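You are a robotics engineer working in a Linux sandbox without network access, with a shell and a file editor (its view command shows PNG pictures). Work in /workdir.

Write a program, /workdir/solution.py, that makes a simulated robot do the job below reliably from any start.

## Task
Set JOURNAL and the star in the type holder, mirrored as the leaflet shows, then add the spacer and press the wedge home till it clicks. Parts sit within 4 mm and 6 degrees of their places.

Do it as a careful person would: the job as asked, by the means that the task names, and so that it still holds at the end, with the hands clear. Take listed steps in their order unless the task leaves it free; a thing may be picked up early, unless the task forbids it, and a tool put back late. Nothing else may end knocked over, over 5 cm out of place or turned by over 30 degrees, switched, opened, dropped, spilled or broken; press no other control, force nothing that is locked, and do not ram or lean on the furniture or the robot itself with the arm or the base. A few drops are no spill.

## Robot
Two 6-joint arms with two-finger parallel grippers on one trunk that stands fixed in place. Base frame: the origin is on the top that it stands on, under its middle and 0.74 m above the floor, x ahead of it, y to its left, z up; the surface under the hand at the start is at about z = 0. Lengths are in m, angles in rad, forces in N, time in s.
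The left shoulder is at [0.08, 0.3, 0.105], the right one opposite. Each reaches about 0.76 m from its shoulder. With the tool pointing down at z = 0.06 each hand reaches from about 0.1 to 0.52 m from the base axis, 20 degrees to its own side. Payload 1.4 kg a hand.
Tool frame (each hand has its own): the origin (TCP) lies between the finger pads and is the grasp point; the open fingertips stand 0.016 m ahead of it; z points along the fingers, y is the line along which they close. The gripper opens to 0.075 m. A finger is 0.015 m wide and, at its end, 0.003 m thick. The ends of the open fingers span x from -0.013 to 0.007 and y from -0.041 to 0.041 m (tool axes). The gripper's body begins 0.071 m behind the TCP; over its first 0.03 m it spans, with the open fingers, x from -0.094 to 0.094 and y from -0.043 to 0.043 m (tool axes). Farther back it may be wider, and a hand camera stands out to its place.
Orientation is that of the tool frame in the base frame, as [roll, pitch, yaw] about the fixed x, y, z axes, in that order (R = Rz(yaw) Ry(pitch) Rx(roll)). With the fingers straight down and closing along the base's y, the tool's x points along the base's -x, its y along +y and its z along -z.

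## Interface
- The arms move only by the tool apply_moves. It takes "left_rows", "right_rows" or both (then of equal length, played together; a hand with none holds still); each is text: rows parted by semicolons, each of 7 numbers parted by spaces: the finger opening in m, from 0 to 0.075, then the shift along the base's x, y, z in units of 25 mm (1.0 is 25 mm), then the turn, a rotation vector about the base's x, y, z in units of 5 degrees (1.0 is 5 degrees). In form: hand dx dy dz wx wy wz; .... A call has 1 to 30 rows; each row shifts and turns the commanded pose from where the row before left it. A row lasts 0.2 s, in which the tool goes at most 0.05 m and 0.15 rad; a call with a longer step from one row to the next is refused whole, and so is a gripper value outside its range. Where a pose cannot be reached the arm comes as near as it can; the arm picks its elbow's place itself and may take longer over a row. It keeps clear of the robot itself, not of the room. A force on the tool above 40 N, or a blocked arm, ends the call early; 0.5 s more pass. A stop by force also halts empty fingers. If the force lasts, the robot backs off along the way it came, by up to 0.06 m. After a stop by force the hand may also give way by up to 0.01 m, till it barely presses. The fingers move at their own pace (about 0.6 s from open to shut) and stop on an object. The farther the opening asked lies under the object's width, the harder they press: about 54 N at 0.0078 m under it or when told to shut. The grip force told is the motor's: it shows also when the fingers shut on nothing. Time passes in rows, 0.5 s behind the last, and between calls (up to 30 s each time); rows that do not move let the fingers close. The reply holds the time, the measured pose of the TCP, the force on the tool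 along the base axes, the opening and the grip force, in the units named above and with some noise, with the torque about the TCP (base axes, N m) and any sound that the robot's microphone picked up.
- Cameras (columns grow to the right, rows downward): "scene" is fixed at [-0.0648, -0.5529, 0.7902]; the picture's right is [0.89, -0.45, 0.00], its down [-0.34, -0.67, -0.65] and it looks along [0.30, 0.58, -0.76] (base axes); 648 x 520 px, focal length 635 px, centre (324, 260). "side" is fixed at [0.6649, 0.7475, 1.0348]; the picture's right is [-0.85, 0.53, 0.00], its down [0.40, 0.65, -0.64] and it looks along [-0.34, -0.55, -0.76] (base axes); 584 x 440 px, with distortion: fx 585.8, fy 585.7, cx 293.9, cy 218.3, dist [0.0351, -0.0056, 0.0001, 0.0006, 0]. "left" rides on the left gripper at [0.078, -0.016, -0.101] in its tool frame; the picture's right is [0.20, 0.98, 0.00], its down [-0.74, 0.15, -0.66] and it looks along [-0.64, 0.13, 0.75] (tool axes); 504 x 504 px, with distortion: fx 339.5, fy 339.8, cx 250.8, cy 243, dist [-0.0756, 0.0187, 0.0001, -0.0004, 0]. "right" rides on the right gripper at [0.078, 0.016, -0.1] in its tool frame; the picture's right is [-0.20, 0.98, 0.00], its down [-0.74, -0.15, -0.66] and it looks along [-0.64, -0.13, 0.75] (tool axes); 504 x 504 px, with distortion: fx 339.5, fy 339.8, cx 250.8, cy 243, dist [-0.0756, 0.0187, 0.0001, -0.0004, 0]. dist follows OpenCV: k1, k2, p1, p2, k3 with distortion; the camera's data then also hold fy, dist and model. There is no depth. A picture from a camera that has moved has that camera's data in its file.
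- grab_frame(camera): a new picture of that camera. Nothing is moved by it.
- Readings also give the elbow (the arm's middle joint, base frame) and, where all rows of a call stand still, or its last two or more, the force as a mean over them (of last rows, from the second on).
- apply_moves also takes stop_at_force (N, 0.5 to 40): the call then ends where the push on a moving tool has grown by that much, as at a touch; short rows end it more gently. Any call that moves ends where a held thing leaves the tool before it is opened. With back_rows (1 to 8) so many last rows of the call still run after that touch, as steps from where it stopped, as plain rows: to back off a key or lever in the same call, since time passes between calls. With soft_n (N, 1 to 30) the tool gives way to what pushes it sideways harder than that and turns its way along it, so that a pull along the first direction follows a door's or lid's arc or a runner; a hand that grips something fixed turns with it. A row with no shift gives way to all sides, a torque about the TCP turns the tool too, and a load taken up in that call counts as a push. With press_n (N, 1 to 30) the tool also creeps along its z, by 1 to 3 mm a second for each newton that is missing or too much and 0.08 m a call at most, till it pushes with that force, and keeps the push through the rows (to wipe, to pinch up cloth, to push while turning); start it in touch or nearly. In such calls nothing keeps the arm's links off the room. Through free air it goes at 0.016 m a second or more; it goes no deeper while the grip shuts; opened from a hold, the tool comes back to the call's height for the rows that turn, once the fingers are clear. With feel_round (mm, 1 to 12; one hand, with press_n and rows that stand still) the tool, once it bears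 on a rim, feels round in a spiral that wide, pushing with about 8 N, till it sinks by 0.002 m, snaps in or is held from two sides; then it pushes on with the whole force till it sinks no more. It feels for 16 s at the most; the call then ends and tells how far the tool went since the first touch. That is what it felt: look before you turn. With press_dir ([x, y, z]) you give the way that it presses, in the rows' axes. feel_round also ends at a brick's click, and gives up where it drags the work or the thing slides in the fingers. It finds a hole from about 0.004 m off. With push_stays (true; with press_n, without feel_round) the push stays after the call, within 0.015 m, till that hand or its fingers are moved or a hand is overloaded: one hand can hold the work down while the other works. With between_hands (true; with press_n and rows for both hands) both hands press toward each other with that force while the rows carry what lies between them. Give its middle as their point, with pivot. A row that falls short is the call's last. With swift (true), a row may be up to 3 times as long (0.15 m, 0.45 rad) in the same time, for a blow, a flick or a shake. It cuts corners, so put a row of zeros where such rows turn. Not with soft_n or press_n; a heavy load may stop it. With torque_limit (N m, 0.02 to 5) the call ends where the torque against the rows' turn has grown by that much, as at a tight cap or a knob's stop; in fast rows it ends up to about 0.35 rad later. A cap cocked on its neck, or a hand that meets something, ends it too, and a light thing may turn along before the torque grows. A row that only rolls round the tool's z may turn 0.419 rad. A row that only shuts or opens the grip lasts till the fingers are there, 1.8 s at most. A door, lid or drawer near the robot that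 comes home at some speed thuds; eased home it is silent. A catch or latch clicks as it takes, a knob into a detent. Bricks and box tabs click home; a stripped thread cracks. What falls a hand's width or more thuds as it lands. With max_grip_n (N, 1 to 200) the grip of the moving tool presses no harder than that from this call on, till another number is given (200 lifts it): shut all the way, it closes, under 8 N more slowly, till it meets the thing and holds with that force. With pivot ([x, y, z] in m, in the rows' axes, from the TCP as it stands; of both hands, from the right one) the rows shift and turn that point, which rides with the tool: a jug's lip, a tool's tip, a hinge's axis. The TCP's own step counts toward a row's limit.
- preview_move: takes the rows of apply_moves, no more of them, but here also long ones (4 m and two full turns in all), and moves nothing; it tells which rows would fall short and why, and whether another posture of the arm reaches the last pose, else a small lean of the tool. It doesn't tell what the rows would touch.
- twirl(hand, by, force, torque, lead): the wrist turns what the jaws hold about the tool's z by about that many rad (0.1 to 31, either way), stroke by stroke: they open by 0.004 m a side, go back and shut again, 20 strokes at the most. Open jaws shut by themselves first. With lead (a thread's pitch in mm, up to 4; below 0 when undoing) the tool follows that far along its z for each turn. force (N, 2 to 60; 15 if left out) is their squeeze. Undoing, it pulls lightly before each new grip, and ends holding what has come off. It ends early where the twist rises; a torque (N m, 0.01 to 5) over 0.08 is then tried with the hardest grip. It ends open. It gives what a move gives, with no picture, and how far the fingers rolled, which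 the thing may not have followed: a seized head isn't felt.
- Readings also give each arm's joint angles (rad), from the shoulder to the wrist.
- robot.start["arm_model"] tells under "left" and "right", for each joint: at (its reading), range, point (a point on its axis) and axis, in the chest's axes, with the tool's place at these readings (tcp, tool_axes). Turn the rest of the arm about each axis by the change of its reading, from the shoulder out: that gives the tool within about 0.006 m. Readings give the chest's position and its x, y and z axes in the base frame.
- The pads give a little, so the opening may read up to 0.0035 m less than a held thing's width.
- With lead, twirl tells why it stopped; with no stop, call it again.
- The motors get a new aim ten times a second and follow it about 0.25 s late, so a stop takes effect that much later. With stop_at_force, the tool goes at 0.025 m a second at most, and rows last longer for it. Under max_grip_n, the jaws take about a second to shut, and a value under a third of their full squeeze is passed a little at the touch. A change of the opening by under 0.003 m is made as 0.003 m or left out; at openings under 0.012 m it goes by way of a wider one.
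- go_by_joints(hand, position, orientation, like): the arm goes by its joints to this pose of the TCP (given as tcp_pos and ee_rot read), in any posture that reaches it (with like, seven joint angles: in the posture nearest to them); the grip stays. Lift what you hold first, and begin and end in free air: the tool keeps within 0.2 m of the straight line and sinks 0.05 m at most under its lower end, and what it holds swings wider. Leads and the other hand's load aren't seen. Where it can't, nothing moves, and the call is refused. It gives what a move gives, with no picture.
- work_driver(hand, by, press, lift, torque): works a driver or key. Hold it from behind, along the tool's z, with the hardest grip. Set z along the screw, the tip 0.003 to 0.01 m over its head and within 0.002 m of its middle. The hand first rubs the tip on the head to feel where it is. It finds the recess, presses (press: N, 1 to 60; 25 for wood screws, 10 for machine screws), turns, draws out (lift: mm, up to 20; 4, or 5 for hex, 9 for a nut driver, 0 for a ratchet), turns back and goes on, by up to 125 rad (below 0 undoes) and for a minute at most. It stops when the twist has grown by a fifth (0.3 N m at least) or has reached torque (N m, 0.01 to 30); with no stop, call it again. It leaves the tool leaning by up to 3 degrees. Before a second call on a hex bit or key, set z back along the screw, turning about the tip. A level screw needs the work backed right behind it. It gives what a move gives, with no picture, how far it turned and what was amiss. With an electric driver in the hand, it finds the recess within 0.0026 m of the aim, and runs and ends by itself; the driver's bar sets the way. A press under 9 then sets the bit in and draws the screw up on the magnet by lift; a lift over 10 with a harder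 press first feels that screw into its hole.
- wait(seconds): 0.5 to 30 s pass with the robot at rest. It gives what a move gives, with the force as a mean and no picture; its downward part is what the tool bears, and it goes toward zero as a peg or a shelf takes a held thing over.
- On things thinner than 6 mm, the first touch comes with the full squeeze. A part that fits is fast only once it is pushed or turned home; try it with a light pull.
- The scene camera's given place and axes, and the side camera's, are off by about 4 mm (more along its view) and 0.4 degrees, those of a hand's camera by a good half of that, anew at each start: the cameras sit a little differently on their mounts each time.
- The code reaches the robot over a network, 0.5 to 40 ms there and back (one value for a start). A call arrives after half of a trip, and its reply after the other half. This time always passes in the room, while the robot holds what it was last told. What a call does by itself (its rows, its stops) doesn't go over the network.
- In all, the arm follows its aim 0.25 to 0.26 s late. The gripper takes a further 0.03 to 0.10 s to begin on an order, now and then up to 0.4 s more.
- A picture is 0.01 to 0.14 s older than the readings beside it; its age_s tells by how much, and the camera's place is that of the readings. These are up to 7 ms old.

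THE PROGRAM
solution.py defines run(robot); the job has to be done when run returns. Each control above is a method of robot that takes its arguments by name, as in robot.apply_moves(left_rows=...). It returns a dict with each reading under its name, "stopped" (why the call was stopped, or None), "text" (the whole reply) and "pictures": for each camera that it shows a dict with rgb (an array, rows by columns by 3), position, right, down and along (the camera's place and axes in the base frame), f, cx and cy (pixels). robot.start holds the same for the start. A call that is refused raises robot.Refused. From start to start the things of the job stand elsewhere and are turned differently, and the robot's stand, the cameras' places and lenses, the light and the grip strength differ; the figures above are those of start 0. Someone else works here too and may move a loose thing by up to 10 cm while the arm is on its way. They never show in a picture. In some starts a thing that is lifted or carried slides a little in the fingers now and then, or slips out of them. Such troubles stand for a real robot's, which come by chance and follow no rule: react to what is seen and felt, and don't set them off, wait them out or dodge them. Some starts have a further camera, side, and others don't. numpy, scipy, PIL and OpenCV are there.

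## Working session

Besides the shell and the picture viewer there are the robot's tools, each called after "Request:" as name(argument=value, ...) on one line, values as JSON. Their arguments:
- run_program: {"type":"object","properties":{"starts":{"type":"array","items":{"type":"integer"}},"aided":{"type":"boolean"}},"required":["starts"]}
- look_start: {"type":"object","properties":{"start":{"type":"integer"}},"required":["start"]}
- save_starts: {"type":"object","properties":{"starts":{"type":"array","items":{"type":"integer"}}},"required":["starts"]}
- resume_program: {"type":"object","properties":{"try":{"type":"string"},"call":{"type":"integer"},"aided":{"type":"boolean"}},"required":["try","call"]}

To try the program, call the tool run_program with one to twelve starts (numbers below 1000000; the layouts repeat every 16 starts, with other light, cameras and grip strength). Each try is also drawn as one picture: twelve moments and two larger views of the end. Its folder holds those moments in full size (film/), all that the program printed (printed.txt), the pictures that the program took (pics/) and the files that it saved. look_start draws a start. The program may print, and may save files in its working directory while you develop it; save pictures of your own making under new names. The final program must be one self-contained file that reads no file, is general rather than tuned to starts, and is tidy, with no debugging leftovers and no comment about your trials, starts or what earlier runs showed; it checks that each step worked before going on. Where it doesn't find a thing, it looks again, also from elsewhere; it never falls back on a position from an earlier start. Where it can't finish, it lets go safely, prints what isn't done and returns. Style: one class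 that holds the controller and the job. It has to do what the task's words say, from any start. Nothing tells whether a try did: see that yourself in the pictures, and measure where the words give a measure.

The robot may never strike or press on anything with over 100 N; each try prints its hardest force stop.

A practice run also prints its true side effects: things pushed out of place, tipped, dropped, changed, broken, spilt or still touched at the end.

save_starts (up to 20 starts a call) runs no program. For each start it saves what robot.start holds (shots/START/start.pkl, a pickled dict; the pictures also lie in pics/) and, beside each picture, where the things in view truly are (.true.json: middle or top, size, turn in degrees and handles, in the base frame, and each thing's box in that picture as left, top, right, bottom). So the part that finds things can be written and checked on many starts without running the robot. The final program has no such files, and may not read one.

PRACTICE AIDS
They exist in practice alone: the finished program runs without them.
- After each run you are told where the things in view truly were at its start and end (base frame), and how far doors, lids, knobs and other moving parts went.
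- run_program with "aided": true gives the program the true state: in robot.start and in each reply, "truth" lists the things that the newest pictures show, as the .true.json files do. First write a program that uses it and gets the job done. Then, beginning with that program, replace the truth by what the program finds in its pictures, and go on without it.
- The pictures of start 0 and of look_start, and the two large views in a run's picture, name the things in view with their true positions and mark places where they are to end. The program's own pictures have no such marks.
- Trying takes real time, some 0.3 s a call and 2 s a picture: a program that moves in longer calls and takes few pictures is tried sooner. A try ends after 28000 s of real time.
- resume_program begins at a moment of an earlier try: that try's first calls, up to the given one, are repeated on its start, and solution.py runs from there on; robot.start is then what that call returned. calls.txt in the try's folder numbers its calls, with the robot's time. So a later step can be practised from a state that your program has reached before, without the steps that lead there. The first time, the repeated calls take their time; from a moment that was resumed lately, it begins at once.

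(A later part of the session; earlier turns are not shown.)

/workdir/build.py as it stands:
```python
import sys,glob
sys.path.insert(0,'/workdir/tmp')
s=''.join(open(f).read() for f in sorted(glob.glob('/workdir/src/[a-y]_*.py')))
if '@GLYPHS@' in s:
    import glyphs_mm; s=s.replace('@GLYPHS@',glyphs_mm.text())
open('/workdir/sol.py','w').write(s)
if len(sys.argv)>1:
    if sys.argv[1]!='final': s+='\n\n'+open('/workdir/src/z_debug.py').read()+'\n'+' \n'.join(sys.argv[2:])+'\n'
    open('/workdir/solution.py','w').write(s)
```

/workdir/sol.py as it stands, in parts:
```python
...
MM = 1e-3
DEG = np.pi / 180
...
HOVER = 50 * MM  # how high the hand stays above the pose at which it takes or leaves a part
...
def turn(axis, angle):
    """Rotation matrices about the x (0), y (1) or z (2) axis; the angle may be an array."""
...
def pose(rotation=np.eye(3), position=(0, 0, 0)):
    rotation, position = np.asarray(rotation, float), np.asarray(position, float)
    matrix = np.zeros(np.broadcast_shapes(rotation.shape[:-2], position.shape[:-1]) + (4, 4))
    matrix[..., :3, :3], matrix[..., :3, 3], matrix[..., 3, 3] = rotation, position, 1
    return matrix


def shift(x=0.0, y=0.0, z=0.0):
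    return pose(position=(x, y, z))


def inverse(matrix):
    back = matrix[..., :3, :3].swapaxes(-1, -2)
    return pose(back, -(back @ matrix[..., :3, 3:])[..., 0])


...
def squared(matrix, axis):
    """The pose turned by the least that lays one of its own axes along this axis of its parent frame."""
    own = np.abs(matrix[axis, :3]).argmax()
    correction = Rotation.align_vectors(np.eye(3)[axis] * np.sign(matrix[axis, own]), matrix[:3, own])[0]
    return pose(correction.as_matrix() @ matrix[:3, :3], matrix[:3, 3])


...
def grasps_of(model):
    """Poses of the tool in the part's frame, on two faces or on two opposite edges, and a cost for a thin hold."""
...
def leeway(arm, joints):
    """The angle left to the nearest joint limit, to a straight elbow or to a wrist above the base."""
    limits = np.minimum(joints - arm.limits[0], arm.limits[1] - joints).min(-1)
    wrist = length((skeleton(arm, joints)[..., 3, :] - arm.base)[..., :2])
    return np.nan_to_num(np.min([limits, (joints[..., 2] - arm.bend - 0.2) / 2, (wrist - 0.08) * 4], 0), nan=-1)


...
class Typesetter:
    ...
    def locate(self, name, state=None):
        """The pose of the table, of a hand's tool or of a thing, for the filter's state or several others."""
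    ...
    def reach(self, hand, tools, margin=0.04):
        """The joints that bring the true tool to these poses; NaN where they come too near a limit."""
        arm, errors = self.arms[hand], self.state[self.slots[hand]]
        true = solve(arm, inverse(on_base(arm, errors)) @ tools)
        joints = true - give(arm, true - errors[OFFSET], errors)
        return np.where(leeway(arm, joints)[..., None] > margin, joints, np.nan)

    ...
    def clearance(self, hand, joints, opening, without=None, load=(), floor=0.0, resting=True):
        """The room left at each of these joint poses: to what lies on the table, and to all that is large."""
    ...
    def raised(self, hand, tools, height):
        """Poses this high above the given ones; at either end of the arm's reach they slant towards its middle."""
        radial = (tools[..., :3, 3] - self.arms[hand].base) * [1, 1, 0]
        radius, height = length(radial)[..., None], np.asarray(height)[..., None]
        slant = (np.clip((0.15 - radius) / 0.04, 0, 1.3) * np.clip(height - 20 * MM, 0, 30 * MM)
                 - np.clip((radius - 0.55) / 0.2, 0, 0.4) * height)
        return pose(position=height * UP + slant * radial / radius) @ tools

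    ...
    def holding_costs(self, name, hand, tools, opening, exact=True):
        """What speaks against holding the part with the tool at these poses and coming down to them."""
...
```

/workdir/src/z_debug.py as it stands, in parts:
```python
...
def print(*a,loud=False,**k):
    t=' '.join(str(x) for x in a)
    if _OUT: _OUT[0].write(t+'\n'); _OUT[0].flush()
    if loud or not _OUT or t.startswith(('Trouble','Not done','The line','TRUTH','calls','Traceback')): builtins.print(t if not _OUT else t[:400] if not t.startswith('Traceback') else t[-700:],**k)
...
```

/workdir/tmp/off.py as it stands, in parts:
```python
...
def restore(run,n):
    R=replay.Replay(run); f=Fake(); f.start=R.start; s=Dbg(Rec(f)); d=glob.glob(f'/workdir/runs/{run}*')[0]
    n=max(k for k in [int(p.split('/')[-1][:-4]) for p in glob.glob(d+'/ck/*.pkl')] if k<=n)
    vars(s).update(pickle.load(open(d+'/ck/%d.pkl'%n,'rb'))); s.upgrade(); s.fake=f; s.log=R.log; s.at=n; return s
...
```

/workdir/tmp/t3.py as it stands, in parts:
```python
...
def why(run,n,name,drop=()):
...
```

Request:
run_program(starts=[19,20,21,23,24,25,26,27,28,29], aided=true)

```text
start 19: the program ran to its end; ended at 628 s after 1202 calls; force stops 0; side effects: none; picture: runs/031_start19/film.png
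truly, at the start (base frame, m): type holder middle [0.37, -0.317, 0.012], turned 157.0 degrees; brass letter middle [0.174, -0.287, 0.012], turned 119.0 degrees; brass letter middle [0.23, -0.654, 0.012], turned 85.0 degrees; brass letter middle [0.105, 0.135, 0.012], turned -111.0 degrees; brass letter middle [0.302, -0.589, 0.012], turned -75.0 degrees; brass letter middle [0.181, -0.11, 0.012], turned -129.0 degrees; brass letter middle [0.463, -0.135, 0.012], turned -178.0 degrees; brass letter middle [0.326, -0.127, 0.012], turned -117.0 degrees; brass star middle [0.324, 0.14, 0.012], turned -111.0 degrees; silver spacer middle [0.41, -0.669, 0.01], turned 63.0 degrees; red wedge middle [0.155, -0.651, 0.008], turned 75.0 degrees; leaflet middle [0.632, -0.411, 0.133], turned -91.0 degrees
truly, at the end (base frame, m): type holder middle [0.37, -0.317, 0.012], turned 157.0 degrees; brass letter middle [0.311, -0.228, 0.026], turned 157.0 degrees; brass letter middle [0.328, -0.235, 0.026], turned 157.0 degrees; brass letter middle [0.348, -0.243, 0.026], turned 157.0 degrees; brass letter middle [0.365, -0.251, 0.026], turned 157.0 degrees; brass letter middle [0.384, -0.259, 0.026], turned 157.0 degrees; brass letter middle [0.404, -0.269, 0.026], turned 157.0 degrees; brass letter middle [0.423, -0.276, 0.026], turned 157.0 degrees; brass star middle [0.442, -0.284, 0.026], turned 157.0 degrees; silver spacer middle [0.459, -0.292, 0.024], turned -23.0 degrees
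Trouble (set A): it isn't where it was
Trouble (set star): it isn't where it was
Trouble (set wedge): it slipped out
The line is set and the wedge has clicked home.
TRUTH J [-1, 0, 0] y0 t0 | O [0, 0, 0] y0 t0 | U [0, -1, 0] y0 t0 | R [1, 0, 0] y0 t0 | N [1, 0, 0] y0 t0 | A [1, 2, 0] y0 t0 | L [1, 1, 0] y0 t0 | star [1, 0, 0] y0 t0 | spacer [2, 1, 1] y-180 t0 | wedge [1, 1, 0] y-180 t0
calls 1202 real 708 sim 628 MB 444

start 20: the program ran to its end; ended at 164 s after 147 calls; force stops 0; side effects: none; picture: runs/031_start20/film.png
truly, at the start (base frame, m): type holder middle [0.233, -0.086, 0.012], turned 147.0 degrees; brass letter middle [0.355, -0.344, 0.012], turned 107.0 degrees; brass letter middle [0.513, -0.312, 0.012], turned 3.0 degrees; brass letter middle [0.157, 0.342, 0.012], turned -153.0 degrees; brass letter middle [0.21, -0.323, 0.012], turned 163.0 degrees; brass letter middle [0.216, 0.204, 0.012], turned -89.0 degrees; brass letter middle [0.423, 0.095, 0.012], turned 128.0 degrees; brass letter middle [0.279, 0.238, 0.012], turned 105.0 degrees; brass star middle [0.464, 0.196, 0.012], turned 59.0 degrees; silver spacer middle [0.373, -0.281, 0.01], turned -89.0 degrees; red wedge middle [0.368, -0.398, 0.008], turned -179.0 degrees; leaflet middle [0.569, -0.059, 0.133], turned -87.0 degrees
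truly, at the end (base frame, m): type holder middle [0.233, -0.086, 0.012], turned 147.0 degrees; brass letter middle [0.19, 0.011, 0.026], turned 146.0 degrees; brass letter middle [0.513, -0.312, 0.012], turned 3.0 degrees; brass letter middle [0.157, 0.342, 0.012], turned -153.0 degrees; brass letter middle [0.21, -0.323, 0.012], turned 163.0 degrees; brass letter middle [0.216, 0.204, 0.012], turned -89.0 degrees; brass letter middle [0.423, 0.095, 0.012], turned 128.0 degrees; brass letter middle [0.279, 0.238, 0.012], turned 105.0 degrees; brass star middle [0.464, 0.196, 0.012], turned 59.0 degrees; silver spacer middle [0.373, -0.281, 0.01], turned -89.0 degrees; red wedge middle [0.368, -0.398, 0.008], turned -179.0 degrees
Trouble (set O): no grasp brings it to the holder
Trouble (set O): no grasp brings it to the holder
Trouble (set O): no grasp brings it to the holder
Trouble (set O): no grasp brings it to the holder
Trouble (set O): no grasp brings it to the holder
Trouble (set O): no grasp brings it to the holder
Trouble (set O): no grasp brings it to the holder
Trouble (set O): no grasp brings it to the holder
Trouble (set O): no grasp brings it to the holder
Trouble (set O): no grasp brings it to the holder
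Not done: set O; set U; set R; set N; set A; set L; set star; set spacer; set wedge
TRUTH J [-1, 1, 0] y-1 t0 | O [-429, 96, -14] y-144 t0 | U [248, -259, -14] y60 t0 | R [-139, 270, -14] y16 t0 | N [163, -175, -14] y124 t0 | A [-47, -196, -14] y-19 t0 | L [172, -238, -14] y-42 t0 | star [15, -303, -14] y-88 t0 | spacer [-149, 146, -14] y124 t0 | wedge [-194, 247, -21] y34 t90
calls 147 real 185 sim 164 MB 239

start 21: the program ran to its end; ended at 609 s after 2483 calls; force stops 0; side effects: type j is still touched; picture: runs/031_start21/film.png
truly, at the start (base frame, m): type holder middle [0.408, 0.044, 0.012], turned 8.0 degrees; brass letter middle [0.197, -0.197, 0.012], turned 75.0 degrees; brass letter middle [0.262, -0.371, 0.012], turned -12.0 degrees; brass letter middle [0.175, 0.092, 0.012], turned -162.0 degrees; brass letter middle [0.274, -0.158, 0.012], turned -153.0 degrees; brass letter middle [0.244, 0.275, 0.012], turned -126.0 degrees; brass letter middle [0.192, 0.011, 0.012], turned -89.0 degrees; brass letter middle [0.274, 0.218, 0.012], turned 49.0 degrees; brass star middle [0.113, 0.153, 0.012], turned -102.0 degrees; silver spacer middle [0.383, -0.287, 0.01], turned 100.0 degrees; red wedge middle [0.252, -0.255, 0.008], turned 174.0 degrees; leaflet middle [0.688, -0.083, 0.133], turned -95.0 degrees
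truly, at the end (base frame, m): type holder middle [0.408, 0.03, 0.012], turned 13.0 degrees; brass letter middle [0.131, -0.496, 0.124], turned -69.0 degrees; brass letter middle [0.262, -0.371, 0.012], turned -12.0 degrees; brass letter middle [0.175, 0.092, 0.012], turned -162.0 degrees; brass letter middle [0.274, -0.158, 0.012], turned -153.0 degrees; brass letter middle [0.244, 0.275, 0.012], turned -126.0 degrees; brass letter middle [0.192, 0.011, 0.012], turned -89.0 degrees; brass letter middle [0.274, 0.218, 0.012], turned 49.0 degrees; brass star middle [0.113, 0.153, 0.012], turned -102.0 degrees; silver spacer middle [0.383, -0.287, 0.01], turned 100.0 degrees; red wedge middle [0.252, -0.255, 0.008], turned 174.0 degrees
Trouble (set J): it slipped out
Trouble (set J): it isn't where it was
Trouble (set J): it slipped out
Trouble (set J): it isn't where it was
Trouble (set J): the right hand came down on something
Trouble (set J): no grasp brings it to the holder
Trouble (put the part down): the right arm finds no free way
Trouble (put the part down): the right arm finds no free way
Trouble (put the part down): the right arm finds no free way
Trouble (put the part down): the right arm finds no free way
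Trouble (set J): no grasp brings it to the holder
Trouble (set J): no grasp brings it to the holder
Trouble (put the part down): the right arm finds no free way
Trouble (put the part down): the right arm finds no free way
Trouble (put the part down): the right arm finds no free way
Trouble (put the part down): the right arm finds no free way
Trouble (set J): no grasp brings it to the holder
Trouble (set J): no grasp brings it to the holder
Trouble (put the part down): the right arm finds no free way
Trouble (put the part down): the right arm finds no free way
Trouble (put the part down): the right arm finds no free way
Trouble (put the part down): the right arm finds no free way
Trouble (put the part down): the right arm finds no free way
Trouble (put the part down): the right arm finds no free way
Trouble (put the part down): the right arm finds no free way
Trouble (put the part down): the right arm finds no free way
Not done: set J; set O; set U; set R; set N; set A; set L; set star; set spacer; set wedge
TRUTH J [-478, -391, 98] y-82 t37 | O [-303, -299, -14] y-25 t0 | U [-262, 172, -14] y-175 t0 | R [-202, -94, -14] y-166 t0 | N [-114, 335, -14] y-139 t0 | A [-201, 89, -14] y-102 t0 | L [-54, 272, -14] y36 t0 | star [-205, 245, -14] y-115 t0 | spacer [-22, -244, -14] y87 t0 | wedge [-127, -184, -21] y161 t90
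calls 2483 real 829 sim 609 MB 486

start 23: the program ran to its end; ended at 494 s after 765 calls; force stops 0; side effects: none; picture: runs/031_start23/film.png
truly, at the start (base frame, m): type holder middle [0.352, -0.288, 0.012], turned -173.0 degrees; brass letter middle [0.213, -0.46, 0.012], turned 121.0 degrees; brass letter middle [0.411, -0.556, 0.012], turned -76.0 degrees; brass letter middle [0.372, -0.135, 0.012], turned 152.0 degrees; brass letter middle [0.294, -0.555, 0.012], turned 88.0 degrees; brass letter middle [0.148, -0.301, 0.012], turned -150.0 degrees; brass letter middle [0.276, 0.165, 0.012], turned -77.0 degrees; brass letter middle [0.275, -0.128, 0.012], turned 179.0 degrees; brass star middle [0.007, -0.159, 0.012], turned -30.0 degrees; silver spacer middle [0.35, -0.532, 0.01], turned -167.0 degrees; red wedge middle [0.109, -0.523, 0.008], turned 35.0 degrees
truly, at the end (base frame, m): type holder middle [0.352, -0.288, 0.012], turned -173.0 degrees; brass letter middle [0.256, -0.24, 0.026], turned -173.0 degrees; brass letter middle [0.275, -0.237, 0.026], turned 7.0 degrees; brass letter middle [0.296, -0.235, 0.026], turned -173.0 degrees; brass letter middle [0.315, -0.233, 0.026], turned -173.0 degrees; brass letter middle [0.335, -0.231, 0.026], turned -173.0 degrees; brass letter middle [0.358, -0.228, 0.026], turned -173.0 degrees; brass letter middle [0.378, -0.226, 0.026], turned -173.0 degrees; brass star middle [0.399, -0.224, 0.026], turned -173.0 degrees; silver spacer middle [0.417, -0.222, 0.024], turned -173.0 degrees; red wedge middle [0.433, -0.22, 0.029], turned -173.0 degrees
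Trouble (set A): it isn't where it was
The line is set and the wedge has clicked home.
TRUTH J [0, 0, 0] y0 t0 | O [0, -1, 0] y-180 t0 | U [0, 0, 0] y0 t0 | R [1, 0, 0] y0 t0 | N [1, 0, 0] y0 t0 | A [0, 0, 0] y0 t0 | L [1, 1, 0] y0 t0 | star [0, 1, 0] y0 t0 | spacer [2, 1, 1] y0 t0 | wedge [0, 1, 0] y0 t0
calls 765 real 540 sim 494 MB 324

start 24: the program ran to its end; ended at 844 s after 1615 calls; force stops 0; side effects: none; picture: runs/031_start24/film.png
truly, at the start (base frame, m): type holder middle [0.217, 0.064, 0.012], turned -99.0 degrees; brass letter middle [0.164, -0.151, 0.012], turned 117.0 degrees; brass letter middle [0.347, -0.296, 0.012], turned 111.0 degrees; brass letter middle [0.209, 0.31, 0.012], turned 130.0 degrees; brass letter middle [0.397, -0.313, 0.012], turned 59.0 degrees; brass letter middle [0.212, 0.454, 0.012], turned -164.0 degrees; brass letter middle [0.327, 0.45, 0.012], turned 138.0 degrees; brass letter middle [0.139, 0.249, 0.012], turned 59.0 degrees; brass star middle [0.226, 0.222, 0.012], turned -92.0 degrees; silver spacer middle [0.256, -0.121, 0.01], turned -151.0 degrees; red wedge middle [0.378, -0.13, 0.008], turned -61.0 degrees; leaflet middle [0.613, 0.055, 0.133], turned -83.0 degrees
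truly, at the end (base frame, m): type holder middle [0.217, 0.064, 0.012], turned -99.0 degrees; brass letter middle [0.145, -0.016, 0.026], turned -99.0 degrees; brass letter middle [0.148, 0.003, 0.026], turned 81.0 degrees; brass letter middle [0.152, 0.024, 0.026], turned -99.0 degrees; brass letter middle [0.154, 0.043, 0.026], turned -99.0 degrees; brass letter middle [0.158, 0.063, 0.026], turned -99.0 degrees; brass letter middle [0.161, 0.085, 0.026], turned -99.0 degrees; brass letter middle [0.164, 0.105, 0.026], turned -99.0 degrees; brass star middle [0.167, 0.126, 0.026], turned -99.0 degrees; silver spacer middle [0.17, 0.145, 0.024], turned -98.0 degrees; red wedge middle [0.173, 0.16, 0.029], turned 81.0 degrees
Trouble (set U): it slipped out
Trouble (set U): it slipped out
Trouble (set N): it slipped out
Trouble (set N): it slipped out
Trouble (set spacer): it doesn't go into the channel
The line is set and the wedge has clicked home.
TRUTH J [1, 0, 0] y0 t0 | O [0, 0, 0] y-180 t0 | U [1, 1, 0] y0 t0 | R [1, 0, 0] y0 t0 | N [1, 1, 0] y0 t0 | A [2, 0, 0] y0 t0 | L [2, 0, 0] y0 t0 | star [1, 0, 0] y0 t0 | spacer [1, 0, 1] y1 t0 | wedge [1, 1, 0] y-180 t0
calls 1615 real 921 sim 844 MB 340

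start 25: the program ran to its end; ended at 624 s after 1266 calls; force stops 0; side effects: none; picture: runs/031_start25/film.png
truly, at the start (base frame, m): type holder middle [0.282, 0.148, 0.012], turned -145.0 degrees; brass letter middle [-0.08, 0.038, 0.012], turned 60.0 degrees; brass letter middle [0.143, -0.192, 0.012], turned 100.0 degrees; brass letter middle [0.304, 0.505, 0.012], turned -67.0 degrees; brass letter middle [0.124, -0.028, 0.012], turned -120.0 degrees; brass letter middle [0.412, 0.521, 0.012], turned -147.0 degrees; brass letter middle [0.445, 0.34, 0.012], turned 13.0 degrees; brass letter middle [0.576, 0.297, 0.012], turned -35.0 degrees; brass star middle [0.488, 0.232, 0.012], turned 54.0 degrees; silver spacer middle [0.023, -0.15, 0.01], turned -70.0 degrees; red wedge middle [0.193, -0.091, 0.008], turned -137.0 degrees; leaflet middle [0.57, 0.043, 0.133], turned -128.0 degrees
truly, at the end (base frame, m): type holder middle [0.282, 0.148, 0.012], turned -145.0 degrees; brass letter middle [0.175, 0.144, 0.026], turned -145.0 degrees; brass letter middle [0.19, 0.155, 0.026], turned -145.0 degrees; brass letter middle [0.208, 0.167, 0.026], turned -145.0 degrees; brass letter middle [0.223, 0.178, 0.026], turned -145.0 degrees; brass letter middle [0.24, 0.19, 0.026], turned -145.0 degrees; brass letter middle [0.258, 0.203, 0.026], turned -145.0 degrees; brass letter middle [0.274, 0.214, 0.026], turned -145.0 degrees; brass star middle [0.291, 0.227, 0.026], turned -145.0 degrees; silver spacer middle [0.307, 0.238, 0.024], turned 35.0 degrees; red wedge middle [0.32, 0.247, 0.029], turned 35.0 degrees
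The line is set and the wedge has clicked home.
TRUTH J [0, 1, 0] y0 t0 | O [1, 0, 0] y0 t0 | U [1, 1, 0] y0 t0 | R [2, 1, 0] y0 t0 | N [1, 1, 0] y0 t0 | A [2, 0, 0] y0 t0 | L [3, 0, 0] y0 t0 | star [2, -1, 0] y0 t0 | spacer [2, 0, 1] y-180 t0 | wedge [1, 0, 0] y-180 t0
calls 1266 real 705 sim 624 MB 334

start 26: the program ran to its end; ended at 695 s after 1289 calls; force stops 0; side effects: none; picture: runs/031_start26/film.png
truly, at the start (base frame, m): type holder middle [0.454, 0.157, 0.012], turned -151.0 degrees; brass letter middle [0.094, 0.072, 0.012], turned -155.0 degrees; brass letter middle [0.193, 0.017, 0.012], turned 152.0 degrees; brass letter middle [0.75, 0.347, 0.012], turned 54.0 degrees; brass letter middle [0.276, 0.218, 0.012], turned -82.0 degrees; brass letter middle [0.555, 0.312, 0.012], turned -162.0 degrees; brass letter middle [0.646, 0.231, 0.012], turned -94.0 degrees; brass letter middle [0.341, 0.424, 0.012], turned -115.0 degrees; brass star middle [0.454, 0.526, 0.012], turned -179.0 degrees; silver spacer middle [0.225, -0.102, 0.01], turned -137.0 degrees; red wedge middle [0.119, 0.141, 0.008], turned 125.0 degrees; leaflet middle [0.565, -0.111, 0.133], turned -133.0 degrees
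truly, at the end (base frame, m): type holder middle [0.454, 0.157, 0.012], turned -151.0 degrees; brass letter middle [0.347, 0.166, 0.026], turned -151.0 degrees; brass letter middle [0.364, 0.174, 0.026], turned -151.0 degrees; brass letter middle [0.382, 0.185, 0.026], turned -151.0 degrees; brass letter middle [0.399, 0.194, 0.026], turned -151.0 degrees; brass letter middle [0.417, 0.203, 0.026], turned -151.0 degrees; brass letter middle [0.437, 0.214, 0.026], turned -151.0 degrees; brass letter middle [0.454, 0.224, 0.026], turned -151.0 degrees; brass star middle [0.473, 0.234, 0.026], turned -151.0 degrees; silver spacer middle [0.489, 0.243, 0.024], turned 28.0 degrees; red wedge middle [0.503, 0.25, 0.029], turned 28.0 degrees
The line is set and the wedge has clicked home.
TRUTH J [0, -1, 0] y0 t0 | O [0, 0, 0] y0 t0 | U [0, 0, 0] y0 t0 | R [1, 0, 0] y0 t0 | N [1, 1, 0] y0 t0 | A [1, 1, 0] y0 t0 | L [1, 0, 0] y0 t0 | star [1, 1, 0] y0 t0 | spacer [2, 1, 1] y179 t0 | wedge [1, 1, 0] y179 t0
calls 1289 real 777 sim 695 MB 348

start 27: the program ran to its end; ended at 572 s after 1053 calls; force stops 0; side effects: none; picture: runs/031_start27/film.png
truly, at the start (base frame, m): type holder middle [0.37, -0.348, 0.012], turned -86.0 degrees; brass letter middle [0.448, -0.643, 0.012], turned 46.0 degrees; brass letter middle [0.062, -0.461, 0.012], turned -167.0 degrees; brass letter middle [0.347, -0.008, 0.012], turned 129.0 degrees; brass letter middle [0.091, -0.561, 0.012], turned -148.0 degrees; brass letter middle [0.372, 0.119, 0.012], turned -35.0 degrees; brass letter middle [0.425, -0.112, 0.012], turned 6.0 degrees; brass letter middle [0.15, -0.165, 0.012], turned -135.0 degrees; brass star middle [0.147, -0.106, 0.012], turned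 -92.0 degrees; silver spacer middle [0.234, -0.136, 0.01], turned 176.0 degrees; red wedge middle [0.254, -0.544, 0.008], turned -46.0 degrees; leaflet middle [0.641, -0.339, 0.133], turned -102.0 degrees
truly, at the end (base frame, m): type holder middle [0.37, -0.348, 0.012], turned -86.0 degrees; brass letter middle [0.317, -0.441, 0.026], turned -86.0 degrees; brass letter middle [0.316, -0.422, 0.026], turned 94.0 degrees; brass letter middle [0.315, -0.401, 0.026], turned -86.0 degrees; brass letter middle [0.313, -0.381, 0.026], turned -86.0 degrees; brass letter middle [0.312, -0.361, 0.026], turned -86.0 degrees; brass letter middle [0.311, -0.339, 0.026], turned -86.0 degrees; brass letter middle [0.309, -0.319, 0.026], turned -86.0 degrees; brass star middle [0.308, -0.298, 0.026], turned -86.0 degrees; silver spacer middle [0.307, -0.279, 0.024], turned -86.0 degrees; red wedge middle [0.306, -0.263, 0.029], turned 94.0 degrees
Trouble (set U): it isn't where it was
Trouble (set N): it isn't where it was
Trouble (set A): it isn't where it was
Trouble (set L): it isn't where it was
Trouble (set spacer): it isn't where it was
The line is set and the wedge has clicked home.
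TRUTH J [-1, 0, 0] y0 t0 | O [-1, 0, 0] y-180 t0 | U [0, 0, 0] y0 t0 | R [0, 0, 0] y0 t0 | N [0, 0, 0] y0 t0 | A [0, 1, 0] y0 t0 | L [1, 0, 0] y0 t0 | star [1, 1, 0] y0 t0 | spacer [1, 1, 1] y0 t0 | wedge [0, 1, 0] y-180 t0
calls 1053 real 616 sim 572 MB 293

start 28: the program ran to its end; ended at 863 s after 2188 calls; force stops 0; side effects: none; picture: runs/031_start28/film.png
truly, at the start (base frame, m): type holder middle [0.36, 0.073, 0.012], turned -102.0 degrees; brass letter middle [0.236, -0.448, 0.012], turned -159.0 degrees; brass letter middle [0.389, -0.325, 0.012], turned 145.0 degrees; brass letter middle [0.318, 0.272, 0.012], turned 146.0 degrees; brass letter middle [0.071, -0.145, 0.012], turned 161.0 degrees; brass letter middle [0.153, 0.339, 0.012], turned 109.0 degrees; brass letter middle [0.382, 0.25, 0.012], turned 11.0 degrees; brass letter middle [0.444, 0.278, 0.012], turned 143.0 degrees; brass star middle [0.068, 0.15, 0.012], turned 6.0 degrees; silver spacer middle [0.196, -0.03, 0.01], turned -104.0 degrees; red wedge middle [0.268, -0.263, 0.008], turned -10.0 degrees; leaflet middle [0.663, 0.076, 0.133], turned -101.0 degrees
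truly, at the end (base frame, m): type holder middle [0.36, 0.073, 0.012], turned -102.0 degrees; brass letter middle [0.284, -0.003, 0.026], turned -102.0 degrees; brass letter middle [0.288, 0.016, 0.026], turned -102.0 degrees; brass letter middle [0.292, 0.036, 0.026], turned -102.0 degrees; brass letter middle [0.296, 0.055, 0.026], turned -102.0 degrees; brass letter middle [0.301, 0.075, 0.026], turned 78.0 degrees; brass letter middle [0.305, 0.097, 0.026], turned -102.0 degrees; brass letter middle [0.309, 0.117, 0.026], turned -102.0 degrees; brass star middle [0.313, 0.137, 0.026], turned -102.0 degrees; silver spacer middle [0.317, 0.156, 0.024], turned 78.0 degrees; red wedge middle [0.321, 0.171, 0.029], turned 78.0 degrees
The line is set and the wedge has clicked home.
TRUTH J [1, 0, 0] y0 t0 | O [0, 0, 0] y0 t0 | U [1, 0, 0] y0 t0 | R [2, 0, 0] y0 t0 | N [1, 1, 0] y-180 t0 | A [1, 0, 0] y0 t0 | L [1, 0, 0] y0 t0 | star [2, 0, 0] y0 t0 | spacer [2, 0, 1] y-180 t0 | wedge [1, 0, 0] y-180 t0
calls 2188 real 917 sim 863 MB 634

start 29: the program ran to its end; ended at 683 s after 1753 calls; force stops 0; side effects: none; picture: runs/031_start29/film.png
truly, at the start (base frame, m): type holder middle [0.344, 0.317, 0.012], turned -52.0 degrees; brass letter middle [0.19, 0.076, 0.012], turned 147.0 degrees; brass letter middle [0.231, 0.118, 0.012], turned 1.0 degrees; brass letter middle [0.259, 0.657, 0.012], turned -98.0 degrees; brass letter middle [0.329, -0.03, 0.012], turned 167.0 degrees; brass letter middle [0.345, 0.517, 0.012], turned -179.0 degrees; brass letter middle [0.238, 0.61, 0.012], turned -56.0 degrees; brass letter middle [0.116, 0.462, 0.012], turned -24.0 degrees; brass star middle [0.131, 0.585, 0.012], turned 179.0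 degrees; silver spacer middle [0.42, 0.073, 0.01], turned 97.0 degrees; red wedge middle [0.173, -0.017, 0.008], turned 147.0 degrees; leaflet middle [0.631, 0.194, 0.133], turned -95.0 degrees
truly, at the end (base frame, m): type holder middle [0.344, 0.317, 0.012], turned -52.0 degrees; brass letter middle [0.353, 0.211, 0.026], turned -52.0 degrees; brass letter middle [0.342, 0.226, 0.026], turned -52.0 degrees; brass letter middle [0.328, 0.242, 0.026], turned -52.0 degrees; brass letter middle [0.317, 0.258, 0.026], turned -52.0 degrees; brass letter middle [0.304, 0.273, 0.026], turned 128.0 degrees; brass letter middle [0.29, 0.291, 0.026], turned -52.0 degrees; brass letter middle [0.278, 0.307, 0.026], turned -52.0 degrees; brass star middle [0.265, 0.323, 0.026], turned -52.0 degrees; silver spacer middle [0.254, 0.338, 0.024], turned 128.0 degrees; red wedge middle [0.244, 0.351, 0.029], turned -52.0 degrees
Trouble (set J): it slipped out
The line is set and the wedge has clicked home.
TRUTH J [-1, 1, 0] y0 t0 | O [0, 1, 0] y0 t0 | U [0, 0, 0] y0 t0 | R [0, 1, 0] y0 t0 | N [1, 0, 0] y-180 t0 | A [1, 0, 0] y0 t0 | L [1, 1, 0] y0 t0 | star [2, 0, 0] y0 t0 | spacer [2, 1, 1] y-180 t0 | wedge [1, 1, 0] y0 t0
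calls 1753 real 782 sim 684 MB 336
```

```bash
cd /workdir; cut -c1-200 runs/031_start20/v.txt | head -64; cat tmp/t3.py
```

```text
#39 t46 survey done; outward [70, 70] vs truth [  3.   6. -12.] 1 tilt 0/0 | vs truth [   7.   -4. -133.] 1 tilt 0/0
#39 t46 -- end survey the table from 0
#39 t46  examine brass [0.523, -0.313]
#42 t50  identify [0.515, -0.297] O vs truth [ 8. 17. -0.] -179 tilt 0/0
#42 t50  examine brass [0.365, -0.347]
#45 t52  identify [0.364, -0.336] J vs truth [10. 10. -1.] 1 tilt 0/0
#45 t52  examine brass [0.227, -0.331]
#48 t54  identify [0.219, -0.319] R vs truth [ 9.  4. -1.] 1 tilt 0/0
#48 t54  examine brass [0.422, 0.096]
#53 t62  identify [0.458, 0.209] star vs truth [-3. 15. -1.] 0 tilt 0/0
#53 t62  identify [0.419, 0.11] A vs truth [-2. 15. -1.] 0 tilt 0/0
#53 t62  examine brass [0.168, 0.328]
#56 t66  identify [0.144, 0.354] U vs truth [-14.  10.  -0.] 1 tilt 0/0
#56 t66  examine brass [0.225, 0.195]
#59 t68   track holder None None
#59 t68  identify [0.208, 0.212] N vs truth [-6.  7. -0.] -178 tilt 0/0
#59 t68  examine brass [0.269, 0.246]
#62 t70  identify [0.269, 0.248] L vs truth [-9. 11. -0.] 1 tilt 0/0
#62 t70 -- end find J from 39
#62 t70  examine grey [0.376, -0.285]
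#70 t81   decide True [('spacer', 0.82, 0.77), ('spacer', 0.73, 0.73)] ('vs truth [ 6. 12. -1.] -179 tilt 0/0', 'table')
#70 t81 -- end find spacer from 62
#70 t81  examine red [0.378, -0.401]
#76 t89   decide True [('wedge', 0.84, 0.79), ('wedge', 0.84, 0.79), ('wedge', 0.79, 0.79), ('wedge', 0.79, 0.79)] ('vs truth [12. 11.  0.] 76 tilt 90/90', 'table')
#76 t89 -- end find wedge from 70
#86 t89 plan J right holder lean 0 -> -0  tip [4. 0. 1.] camside 1.0  4.1s 10
#99 t103   held J [-4.7  0.3 49.6  0.6  0.1 -0.4] F [0.2, -1.7, -1.7]
#101 t105   held J [-4.5 -0.2 30.8  0.1 -0.2 -0.1] F [1.2, 0.2, -0.4]
#103 t106   held J [-4.1  0.6 12.6  0.1 -0.2  0.1] F [0.3, 1.1, -1.2]
#105 t108   held J [-4.6  0.6 -1.   0.1 -0.5  0.1] F [-0.3, -1.4, -0.3]
#108 t110   held J [-0.  -0.1  2.5  0.2 -0.3  0.1] F [0.4, -0.7, -0.8]
#112 t114 SET J [-0.4  0.  -0.   0.   0.   0. ]
#112 t114 -- end set J from 76
#112 t114 plan O NONE
Trouble (set O): no grasp brings it to the holder
#112 t114 -- end set O from 112
#112 t114  examine brass [0.519, -0.296]
#115 t121  identify [0.521, -0.297] O vs truth [ 8. 15. -1.] 2 tilt 0/0
#115 t121 -- end find O from 112
#115 t121 plan O NONE
Trouble (set O): no grasp brings it to the holder
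#115 t121 -- end set O from 115
#115 t121  examine brass [0.521, -0.297]
#118 t125  identify [0.521, -0.296] O vs truth [ 8. 16. -1.] -178 tilt 0/0
#118 t125 -- end find O from 115
#118 t125 plan O NONE
Trouble (set O): no grasp brings it to the holder
#118 t125 -- end set O from 118
#118 t125  examine brass [0.521, -0.296]
#121 t130  identify [0.522, -0.296] O vs truth [ 9. 16. -1.] -178 tilt 0/0
#121 t130 -- end find O from 118
#121 t130 plan O NONE
Trouble (set O): no grasp brings it to the holder
#121 t130 -- end set O from 121
#121 t130  examine brass [0.522, -0.296]
#124 t134  identify [0.523, -0.296] O vs truth [ 9. 16. -1.] -178 tilt 0/0
#124 t134 -- end find O from 121
#124 t134 plan O NONE
Trouble (set O): no grasp brings it to the holder
#124 t134 -- end set O from 124
#124 t134  examine brass [0.522, -0.296]
#127 t138  identify [0.523, -0.296] O vs truth [ 9. 16. -0.] -178 tilt 0/0
#127 t138 -- end find O from 124
#127 t138 plan O NONE
exec(open('/workdir/tmp/off.py').read())
def why(run,n,name,drop=()):
    s=restore(run,n)
    for d in drop: s.things.pop(d)
    P=s.locate(name); tools,weak=grasps_of(s.models[name]); T=P@tools; print(name,P[:3,3],np.arctan2(P[1,0],P[0,0])/DEG)
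    for h in HANDS:
        ch=np.flatnonzero(T[:,2,2]<-.5); j=s.reach(h,s.raised(h,T[ch],[[0],[HOVER]])); m=leeway(s.arms[h],j).min(0)
        ok=ch[m>0]; c=s.holding_costs(name,h,T,.041); print(h,'reach',len(ok),'finite',np.isfinite(c).sum())
        if len(ok):
            lo,hi=(s.clearance(h,l[m>0],.041,name) for l in j); rows={}
            for i,k in enumerate(ok):
                key=(round(np.arctan2(-T[k,0,1],T[k,1,1])/DEG),round(np.arcsin(-T[k,2,0])/DEG)); v=np.r_[lo[:,i],hi[:,i]]*1e3
                if key not in rows or v.min()>rows[key][0].min(): rows[key]=(v,c[k],m[m>0][i])
            for k in sorted(rows): print('  ',k,rows[k][0].round(),'cost %.1f margin %.2f'%rows[k][1:])
    return s
if __name__=='__main__':
    why('018_start2',401,'N'); s=why('018_start4',134,'O'); print(s.leaflet,s.vs('leaflet'))
```

View /workdir/runs/031_start20/film.png

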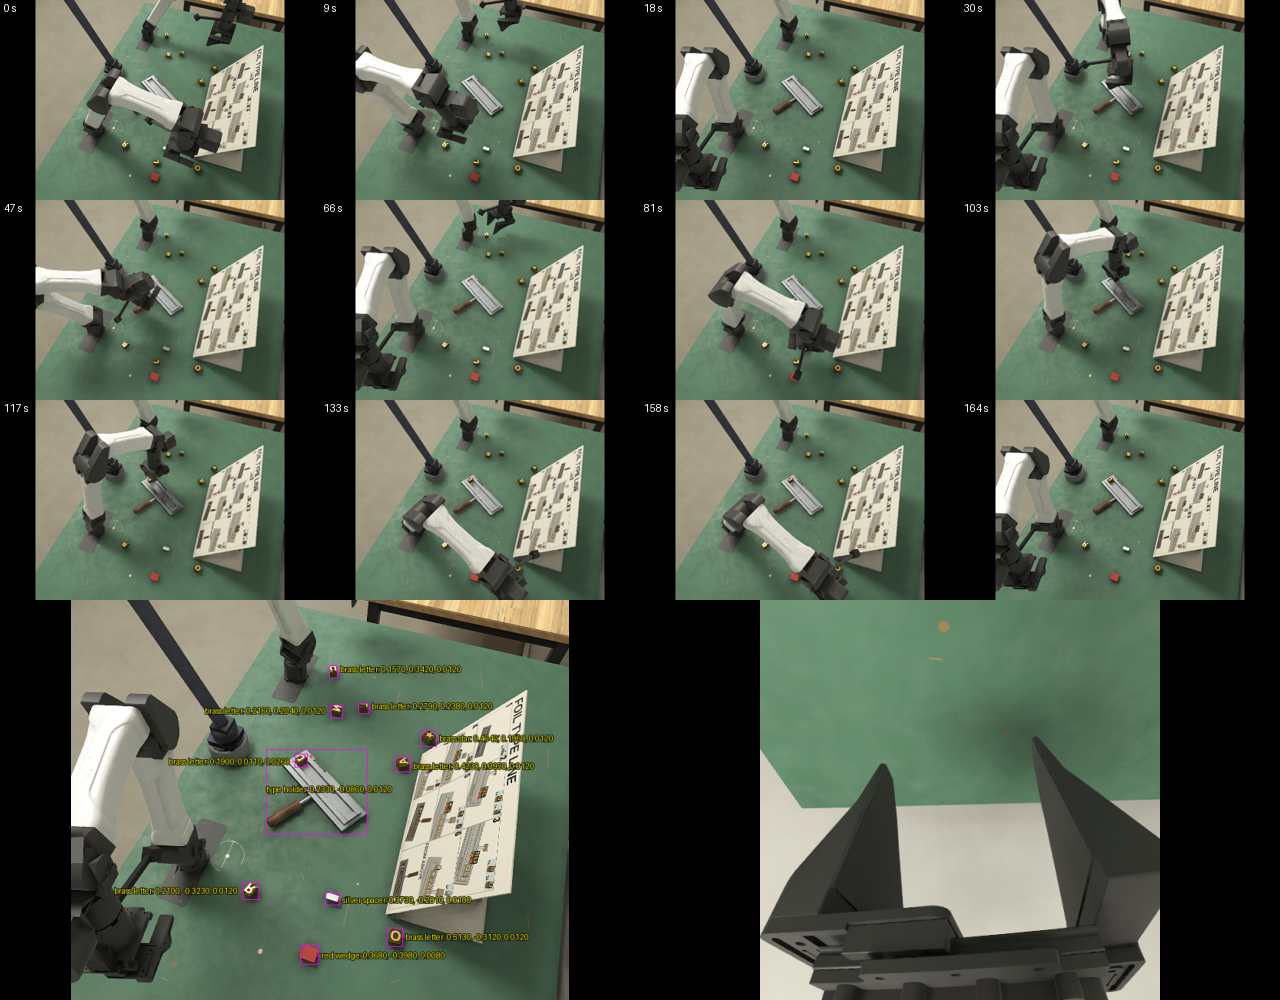

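```bash
cd /workdir && python3 tmp/v.py 031_start20 42 53 115 118 121 124 s=420; cat > tmp/t72.py <<'EOF'
exec(open('/workdir/tmp/t3.py').read().split("if __name__")[0])
s=why('031_start20',115,'O'); print(s.leaflet)
for dy in (5,10,15,20):
    t=restore('031_start20',115); t.leaflet=shift(0,dy*MM)@t.leaflet; T=t.locate('O')@grasps_of(t.models['O'])[0]; c=t.holding_costs('O','right',T,.041); print(dy,np.isfinite(c).sum(),c.min())
print(s.log[41][2]['truth'][-1])
EOF
python3 build.py; python3 tmp/t72.py; grep "plan O" runs/030_start4/v.txt
```

```text
#307 t119 plan O right table lean 37 -> 38 DIAG tip [ 1.9  1.7 -3.2] camside -0.2 [ 0.27 -0.55] 29.6s 188
#339 t160 plan O right holder lean -0 -> -0  tip [0. 0. 1.] camside 1.0  3.9s 10Traceback (most recent call last):
  File "/workdir/tmp/t72.py", line 2, in <module>
    s=why('031_start20',115,'O'); print(s.leaflet)
  File "<string>", line 5, in why
  File "/workdir/tmp/_s.py", line 858, in locate
    thing = self.things[name]
            ~~~~~~~~~~~^^^^^^
KeyError: 'O'
```

View /workdir/tmp/m.png

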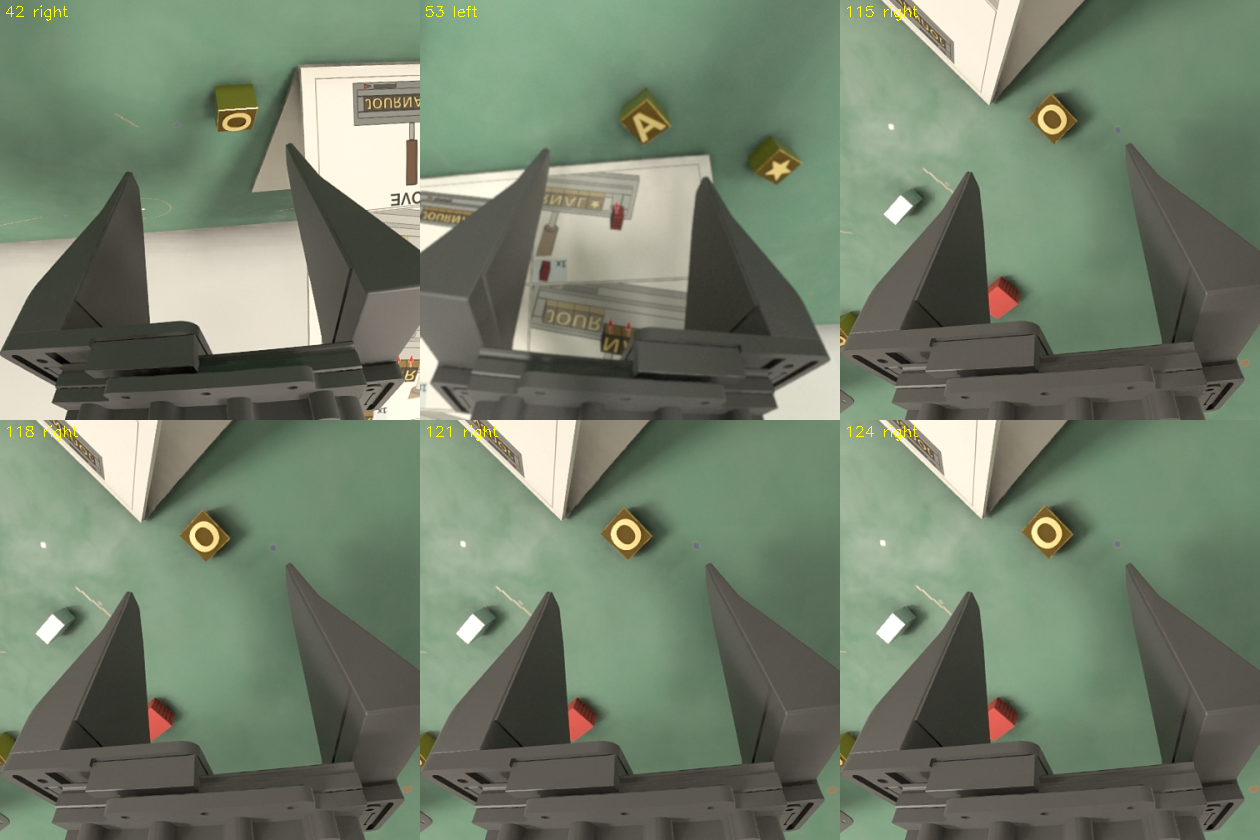

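```bash
cd /workdir && cat > tmp/t72.py <<'EOF'
exec(open('/workdir/tmp/t3.py').read().split("if __name__")[0])
s=restore('031_start20',76); print([t for t in s.log[41][2]['truth'] if 'leaflet' in t['name']])
Lt=pose(turn(2,-87*DEG),(.569,-.059,0))@shift(y=-.0965); Ot=pose(turn(2,3*DEG),(.513,-.312,.0115))
print(np.round(inverse(Lt)@Ot,3)); print(np.round(inverse(s.leaflet)@s.locate('O'),3))
s.leaflet=s.locate('O')@inverse(Ot@(np.eye(4) if s.locate('O')[0,0]>0 else pose(turn(2,np.pi))))@Lt; s.leaflet=squared(s.leaflet,2); s.leaflet[2,3]=0
print(np.round(inverse(s.leaflet)@s.locate('O'),3))
name='O'; P=s.locate(name); tools,weak=grasps_of(s.models[name]); T=P@tools; h='right'
ch=np.flatnonzero(T[:,2,2]<-.5); j=s.reach(h,s.raised(h,T[ch],[[0],[HOVER]])); m=leeway(s.arms[h],j).min(0); ok=ch[m>0]
for op in (.041,.035):
    c=s.holding_costs(name,h,T,op); lo,hi=(s.clearance(h,l[m>0],op,name) for l in j); rows={}
    for i,k in enumerate(ok):
        key=(round(np.arctan2(-T[k,0,1],T[k,1,1])/DEG),round(np.arcsin(-T[k,2,0])/DEG)); v=np.r_[lo[:,i],hi[:,i]]*1e3
        if key not in rows or v.min()>rows[key][0].min(): rows[key]=(v,c[k]+weak[k],m[m>0][i])
    print(op)
    for k in sorted(rows):
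        if rows[k][0].min()>-12: print('  ',k,rows[k][0].round(),'cost %.1f margin %.2f'%rows[k][1:])
EOF
python3 tmp/t72.py; python3 tmp/v.py 031_start20 42 115 s=700 c=2
```

```text
[{'name': 'leaflet', 'centre': [0.569, -0.059, 0.133], 'size': [0.42, 0.193, 0.265], 'yaw': -87.0, 'tilt': 0, 'foot_top_z': [0.0, 0.265]}]
[[ 0.   -1.    0.    0.25]
 [ 1.    0.    0.    0.03]
 [ 0.    0.    1.    0.01]
 [ 0.    0.    0.    1.  ]]
[[-0.    1.   -0.    0.23]
 [-1.   -0.    0.    0.03]
 [ 0.    0.    1.    0.01]
 [ 0.    0.    0.    1.  ]]
[[-0.    1.   -0.    0.25]
 [-1.    0.    0.    0.03]
 [ 0.    0.    1.    0.01]
 [ 0.    0.    0.    1.  ]]
0.041
   (-86, -26) [-10.  27.  40.  27.] cost inf margin 0.61
   (-86, -24) [-7. 26. 43. 26.] cost inf margin 0.68
   (-38, 7) [10. -3. 60.  5.] cost inf margin 0.05
   (-38, 15) [10. -7. 60.  5.] cost inf margin 0.31
   (-38, 22) [ 8. -7. 58.  5.] cost inf margin 0.40
   (-38, 30) [10. -7. 60.  4.] cost inf margin 0.48
   (-38, 37) [ 9. -9. 59.  4.] cost inf margin 0.58
   (-38, 45) [ 8. -8. 58.  3.] cost inf margin 0.65
   (-38, 51) [ 8. -8. 58.  2.] cost inf margin 0.71
   (-38, 55) [ 5. -8. 55.  3.] cost inf margin 0.74
   (4, 7) [  9. -11.  59. -11.] cost inf margin 0.14
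   (4, 15) [  7. -10.  57.  -9.] cost inf margin 0.35
   (4, 22) [ 11. -10.  61.   7.] cost inf margin 0.48
   (4, 30) [ 9.  2. 59. 13.] cost inf margin 0.59
   (4, 31) [-10.  12.  40.  16.] cost inf margin 0.75
   (4, 37) [10.  8. 60. 12.] cost 6.8 margin 0.67
   (4, 45) [ 8.  8. 58. 13.] cost 7.4 margin 0.77
   (4, 51) [ 4.  8. 52. 12.] cost 9.9 margin 0.81
   (4, 52) [ 1.  8. 48. 12.] cost 15.5 margin 0.82
   (4, 55) [-2.  9. 30. 13.] cost inf margin 0.75
   (4, 60) [-4.  9. 29. 12.] cost inf margin 0.71
   (46, 22) [ 9. -3. 59.  9.] cost inf margin 0.40
   (46, 30) [ 8.  9. 58. 22.] cost 9.9 margin 0.48
   (46, 37) [11. 11. 61. 18.] cost 10.0 margin 0.54
   (46, 45) [11. 13. 61. 19.] cost 10.0 margin 0.61
   (46, 51) [ 4. 12. 53. 19.] cost 11.5 margin 0.66
   (46, 55) [-5. 12. 42. 18.] cost inf margin 0.70
0.035
   (-86, -26) [-10.  27.  40.  27.] cost inf margin 0.61
   (-86, -24) [-5. 26. 45. 26.] cost inf margin 0.68
   (-38, 7) [10. -3. 60.  8.] cost inf margin 0.05
   (-38, 15) [10. -5. 60.  8.] cost inf margin 0.31
   (-38, 22) [ 8. -5. 58.  7.] cost inf margin 0.40
   (-38, 30) [10. -6. 60.  7.] cost inf margin 0.48
   (-38, 37) [ 9. -7. 59.  7.] cost inf margin 0.58
   (-38, 45) [ 8. -6. 58.  6.] cost inf margin 0.65
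   (-38, 51) [ 8. -6. 58.  5.] cost inf margin 0.71
   (-38, 55) [ 5. -6. 55.  6.] cost inf margin 0.74
   (4, 7) [  9. -11.  59. -11.] cost inf margin 0.14
   (4, 15) [  7. -10.  57.  -9.] cost inf margin 0.35
   (4, 22) [ 11. -10.  61.   7.] cost inf margin 0.48
   (4, 30) [ 9.  2. 59. 16.] cost inf margin 0.59
   (4, 31) [-8. 15. 42. 18.] cost inf margin 0.75
   (4, 37) [10. 10. 60. 15.] cost 6.2 margin 0.67
   (4, 45) [11. 11. 61. 15.] cost 6.9 margin 0.76
   (4, 51) [ 4. 11. 52. 15.] cost 9.3 margin 0.81
   (4, 52) [ 1. 11. 48. 15.] cost 14.9 margin 0.82
   (4, 55) [-2. 12. 30. 16.] cost inf margin 0.75
   (4, 60) [-4. 11. 29. 15.] cost inf margin 0.71
   (46, 22) [ 9. -3. 59.  9.] cost inf margin 0.40
   (46, 30) [ 8.  9. 58. 23.] cost 9.9 margin 0.48
   (46, 37) [11. 13. 61. 19.] cost 9.6 margin 0.54
   (46, 45) [11. 15. 61. 20.] cost 9.7 margin 0.61
   (46, 51) [ 4. 15. 53. 19.] cost 11.1 margin 0.66
   (46, 55) [-5. 14. 42. 18.] cost inf margin 0.70
```

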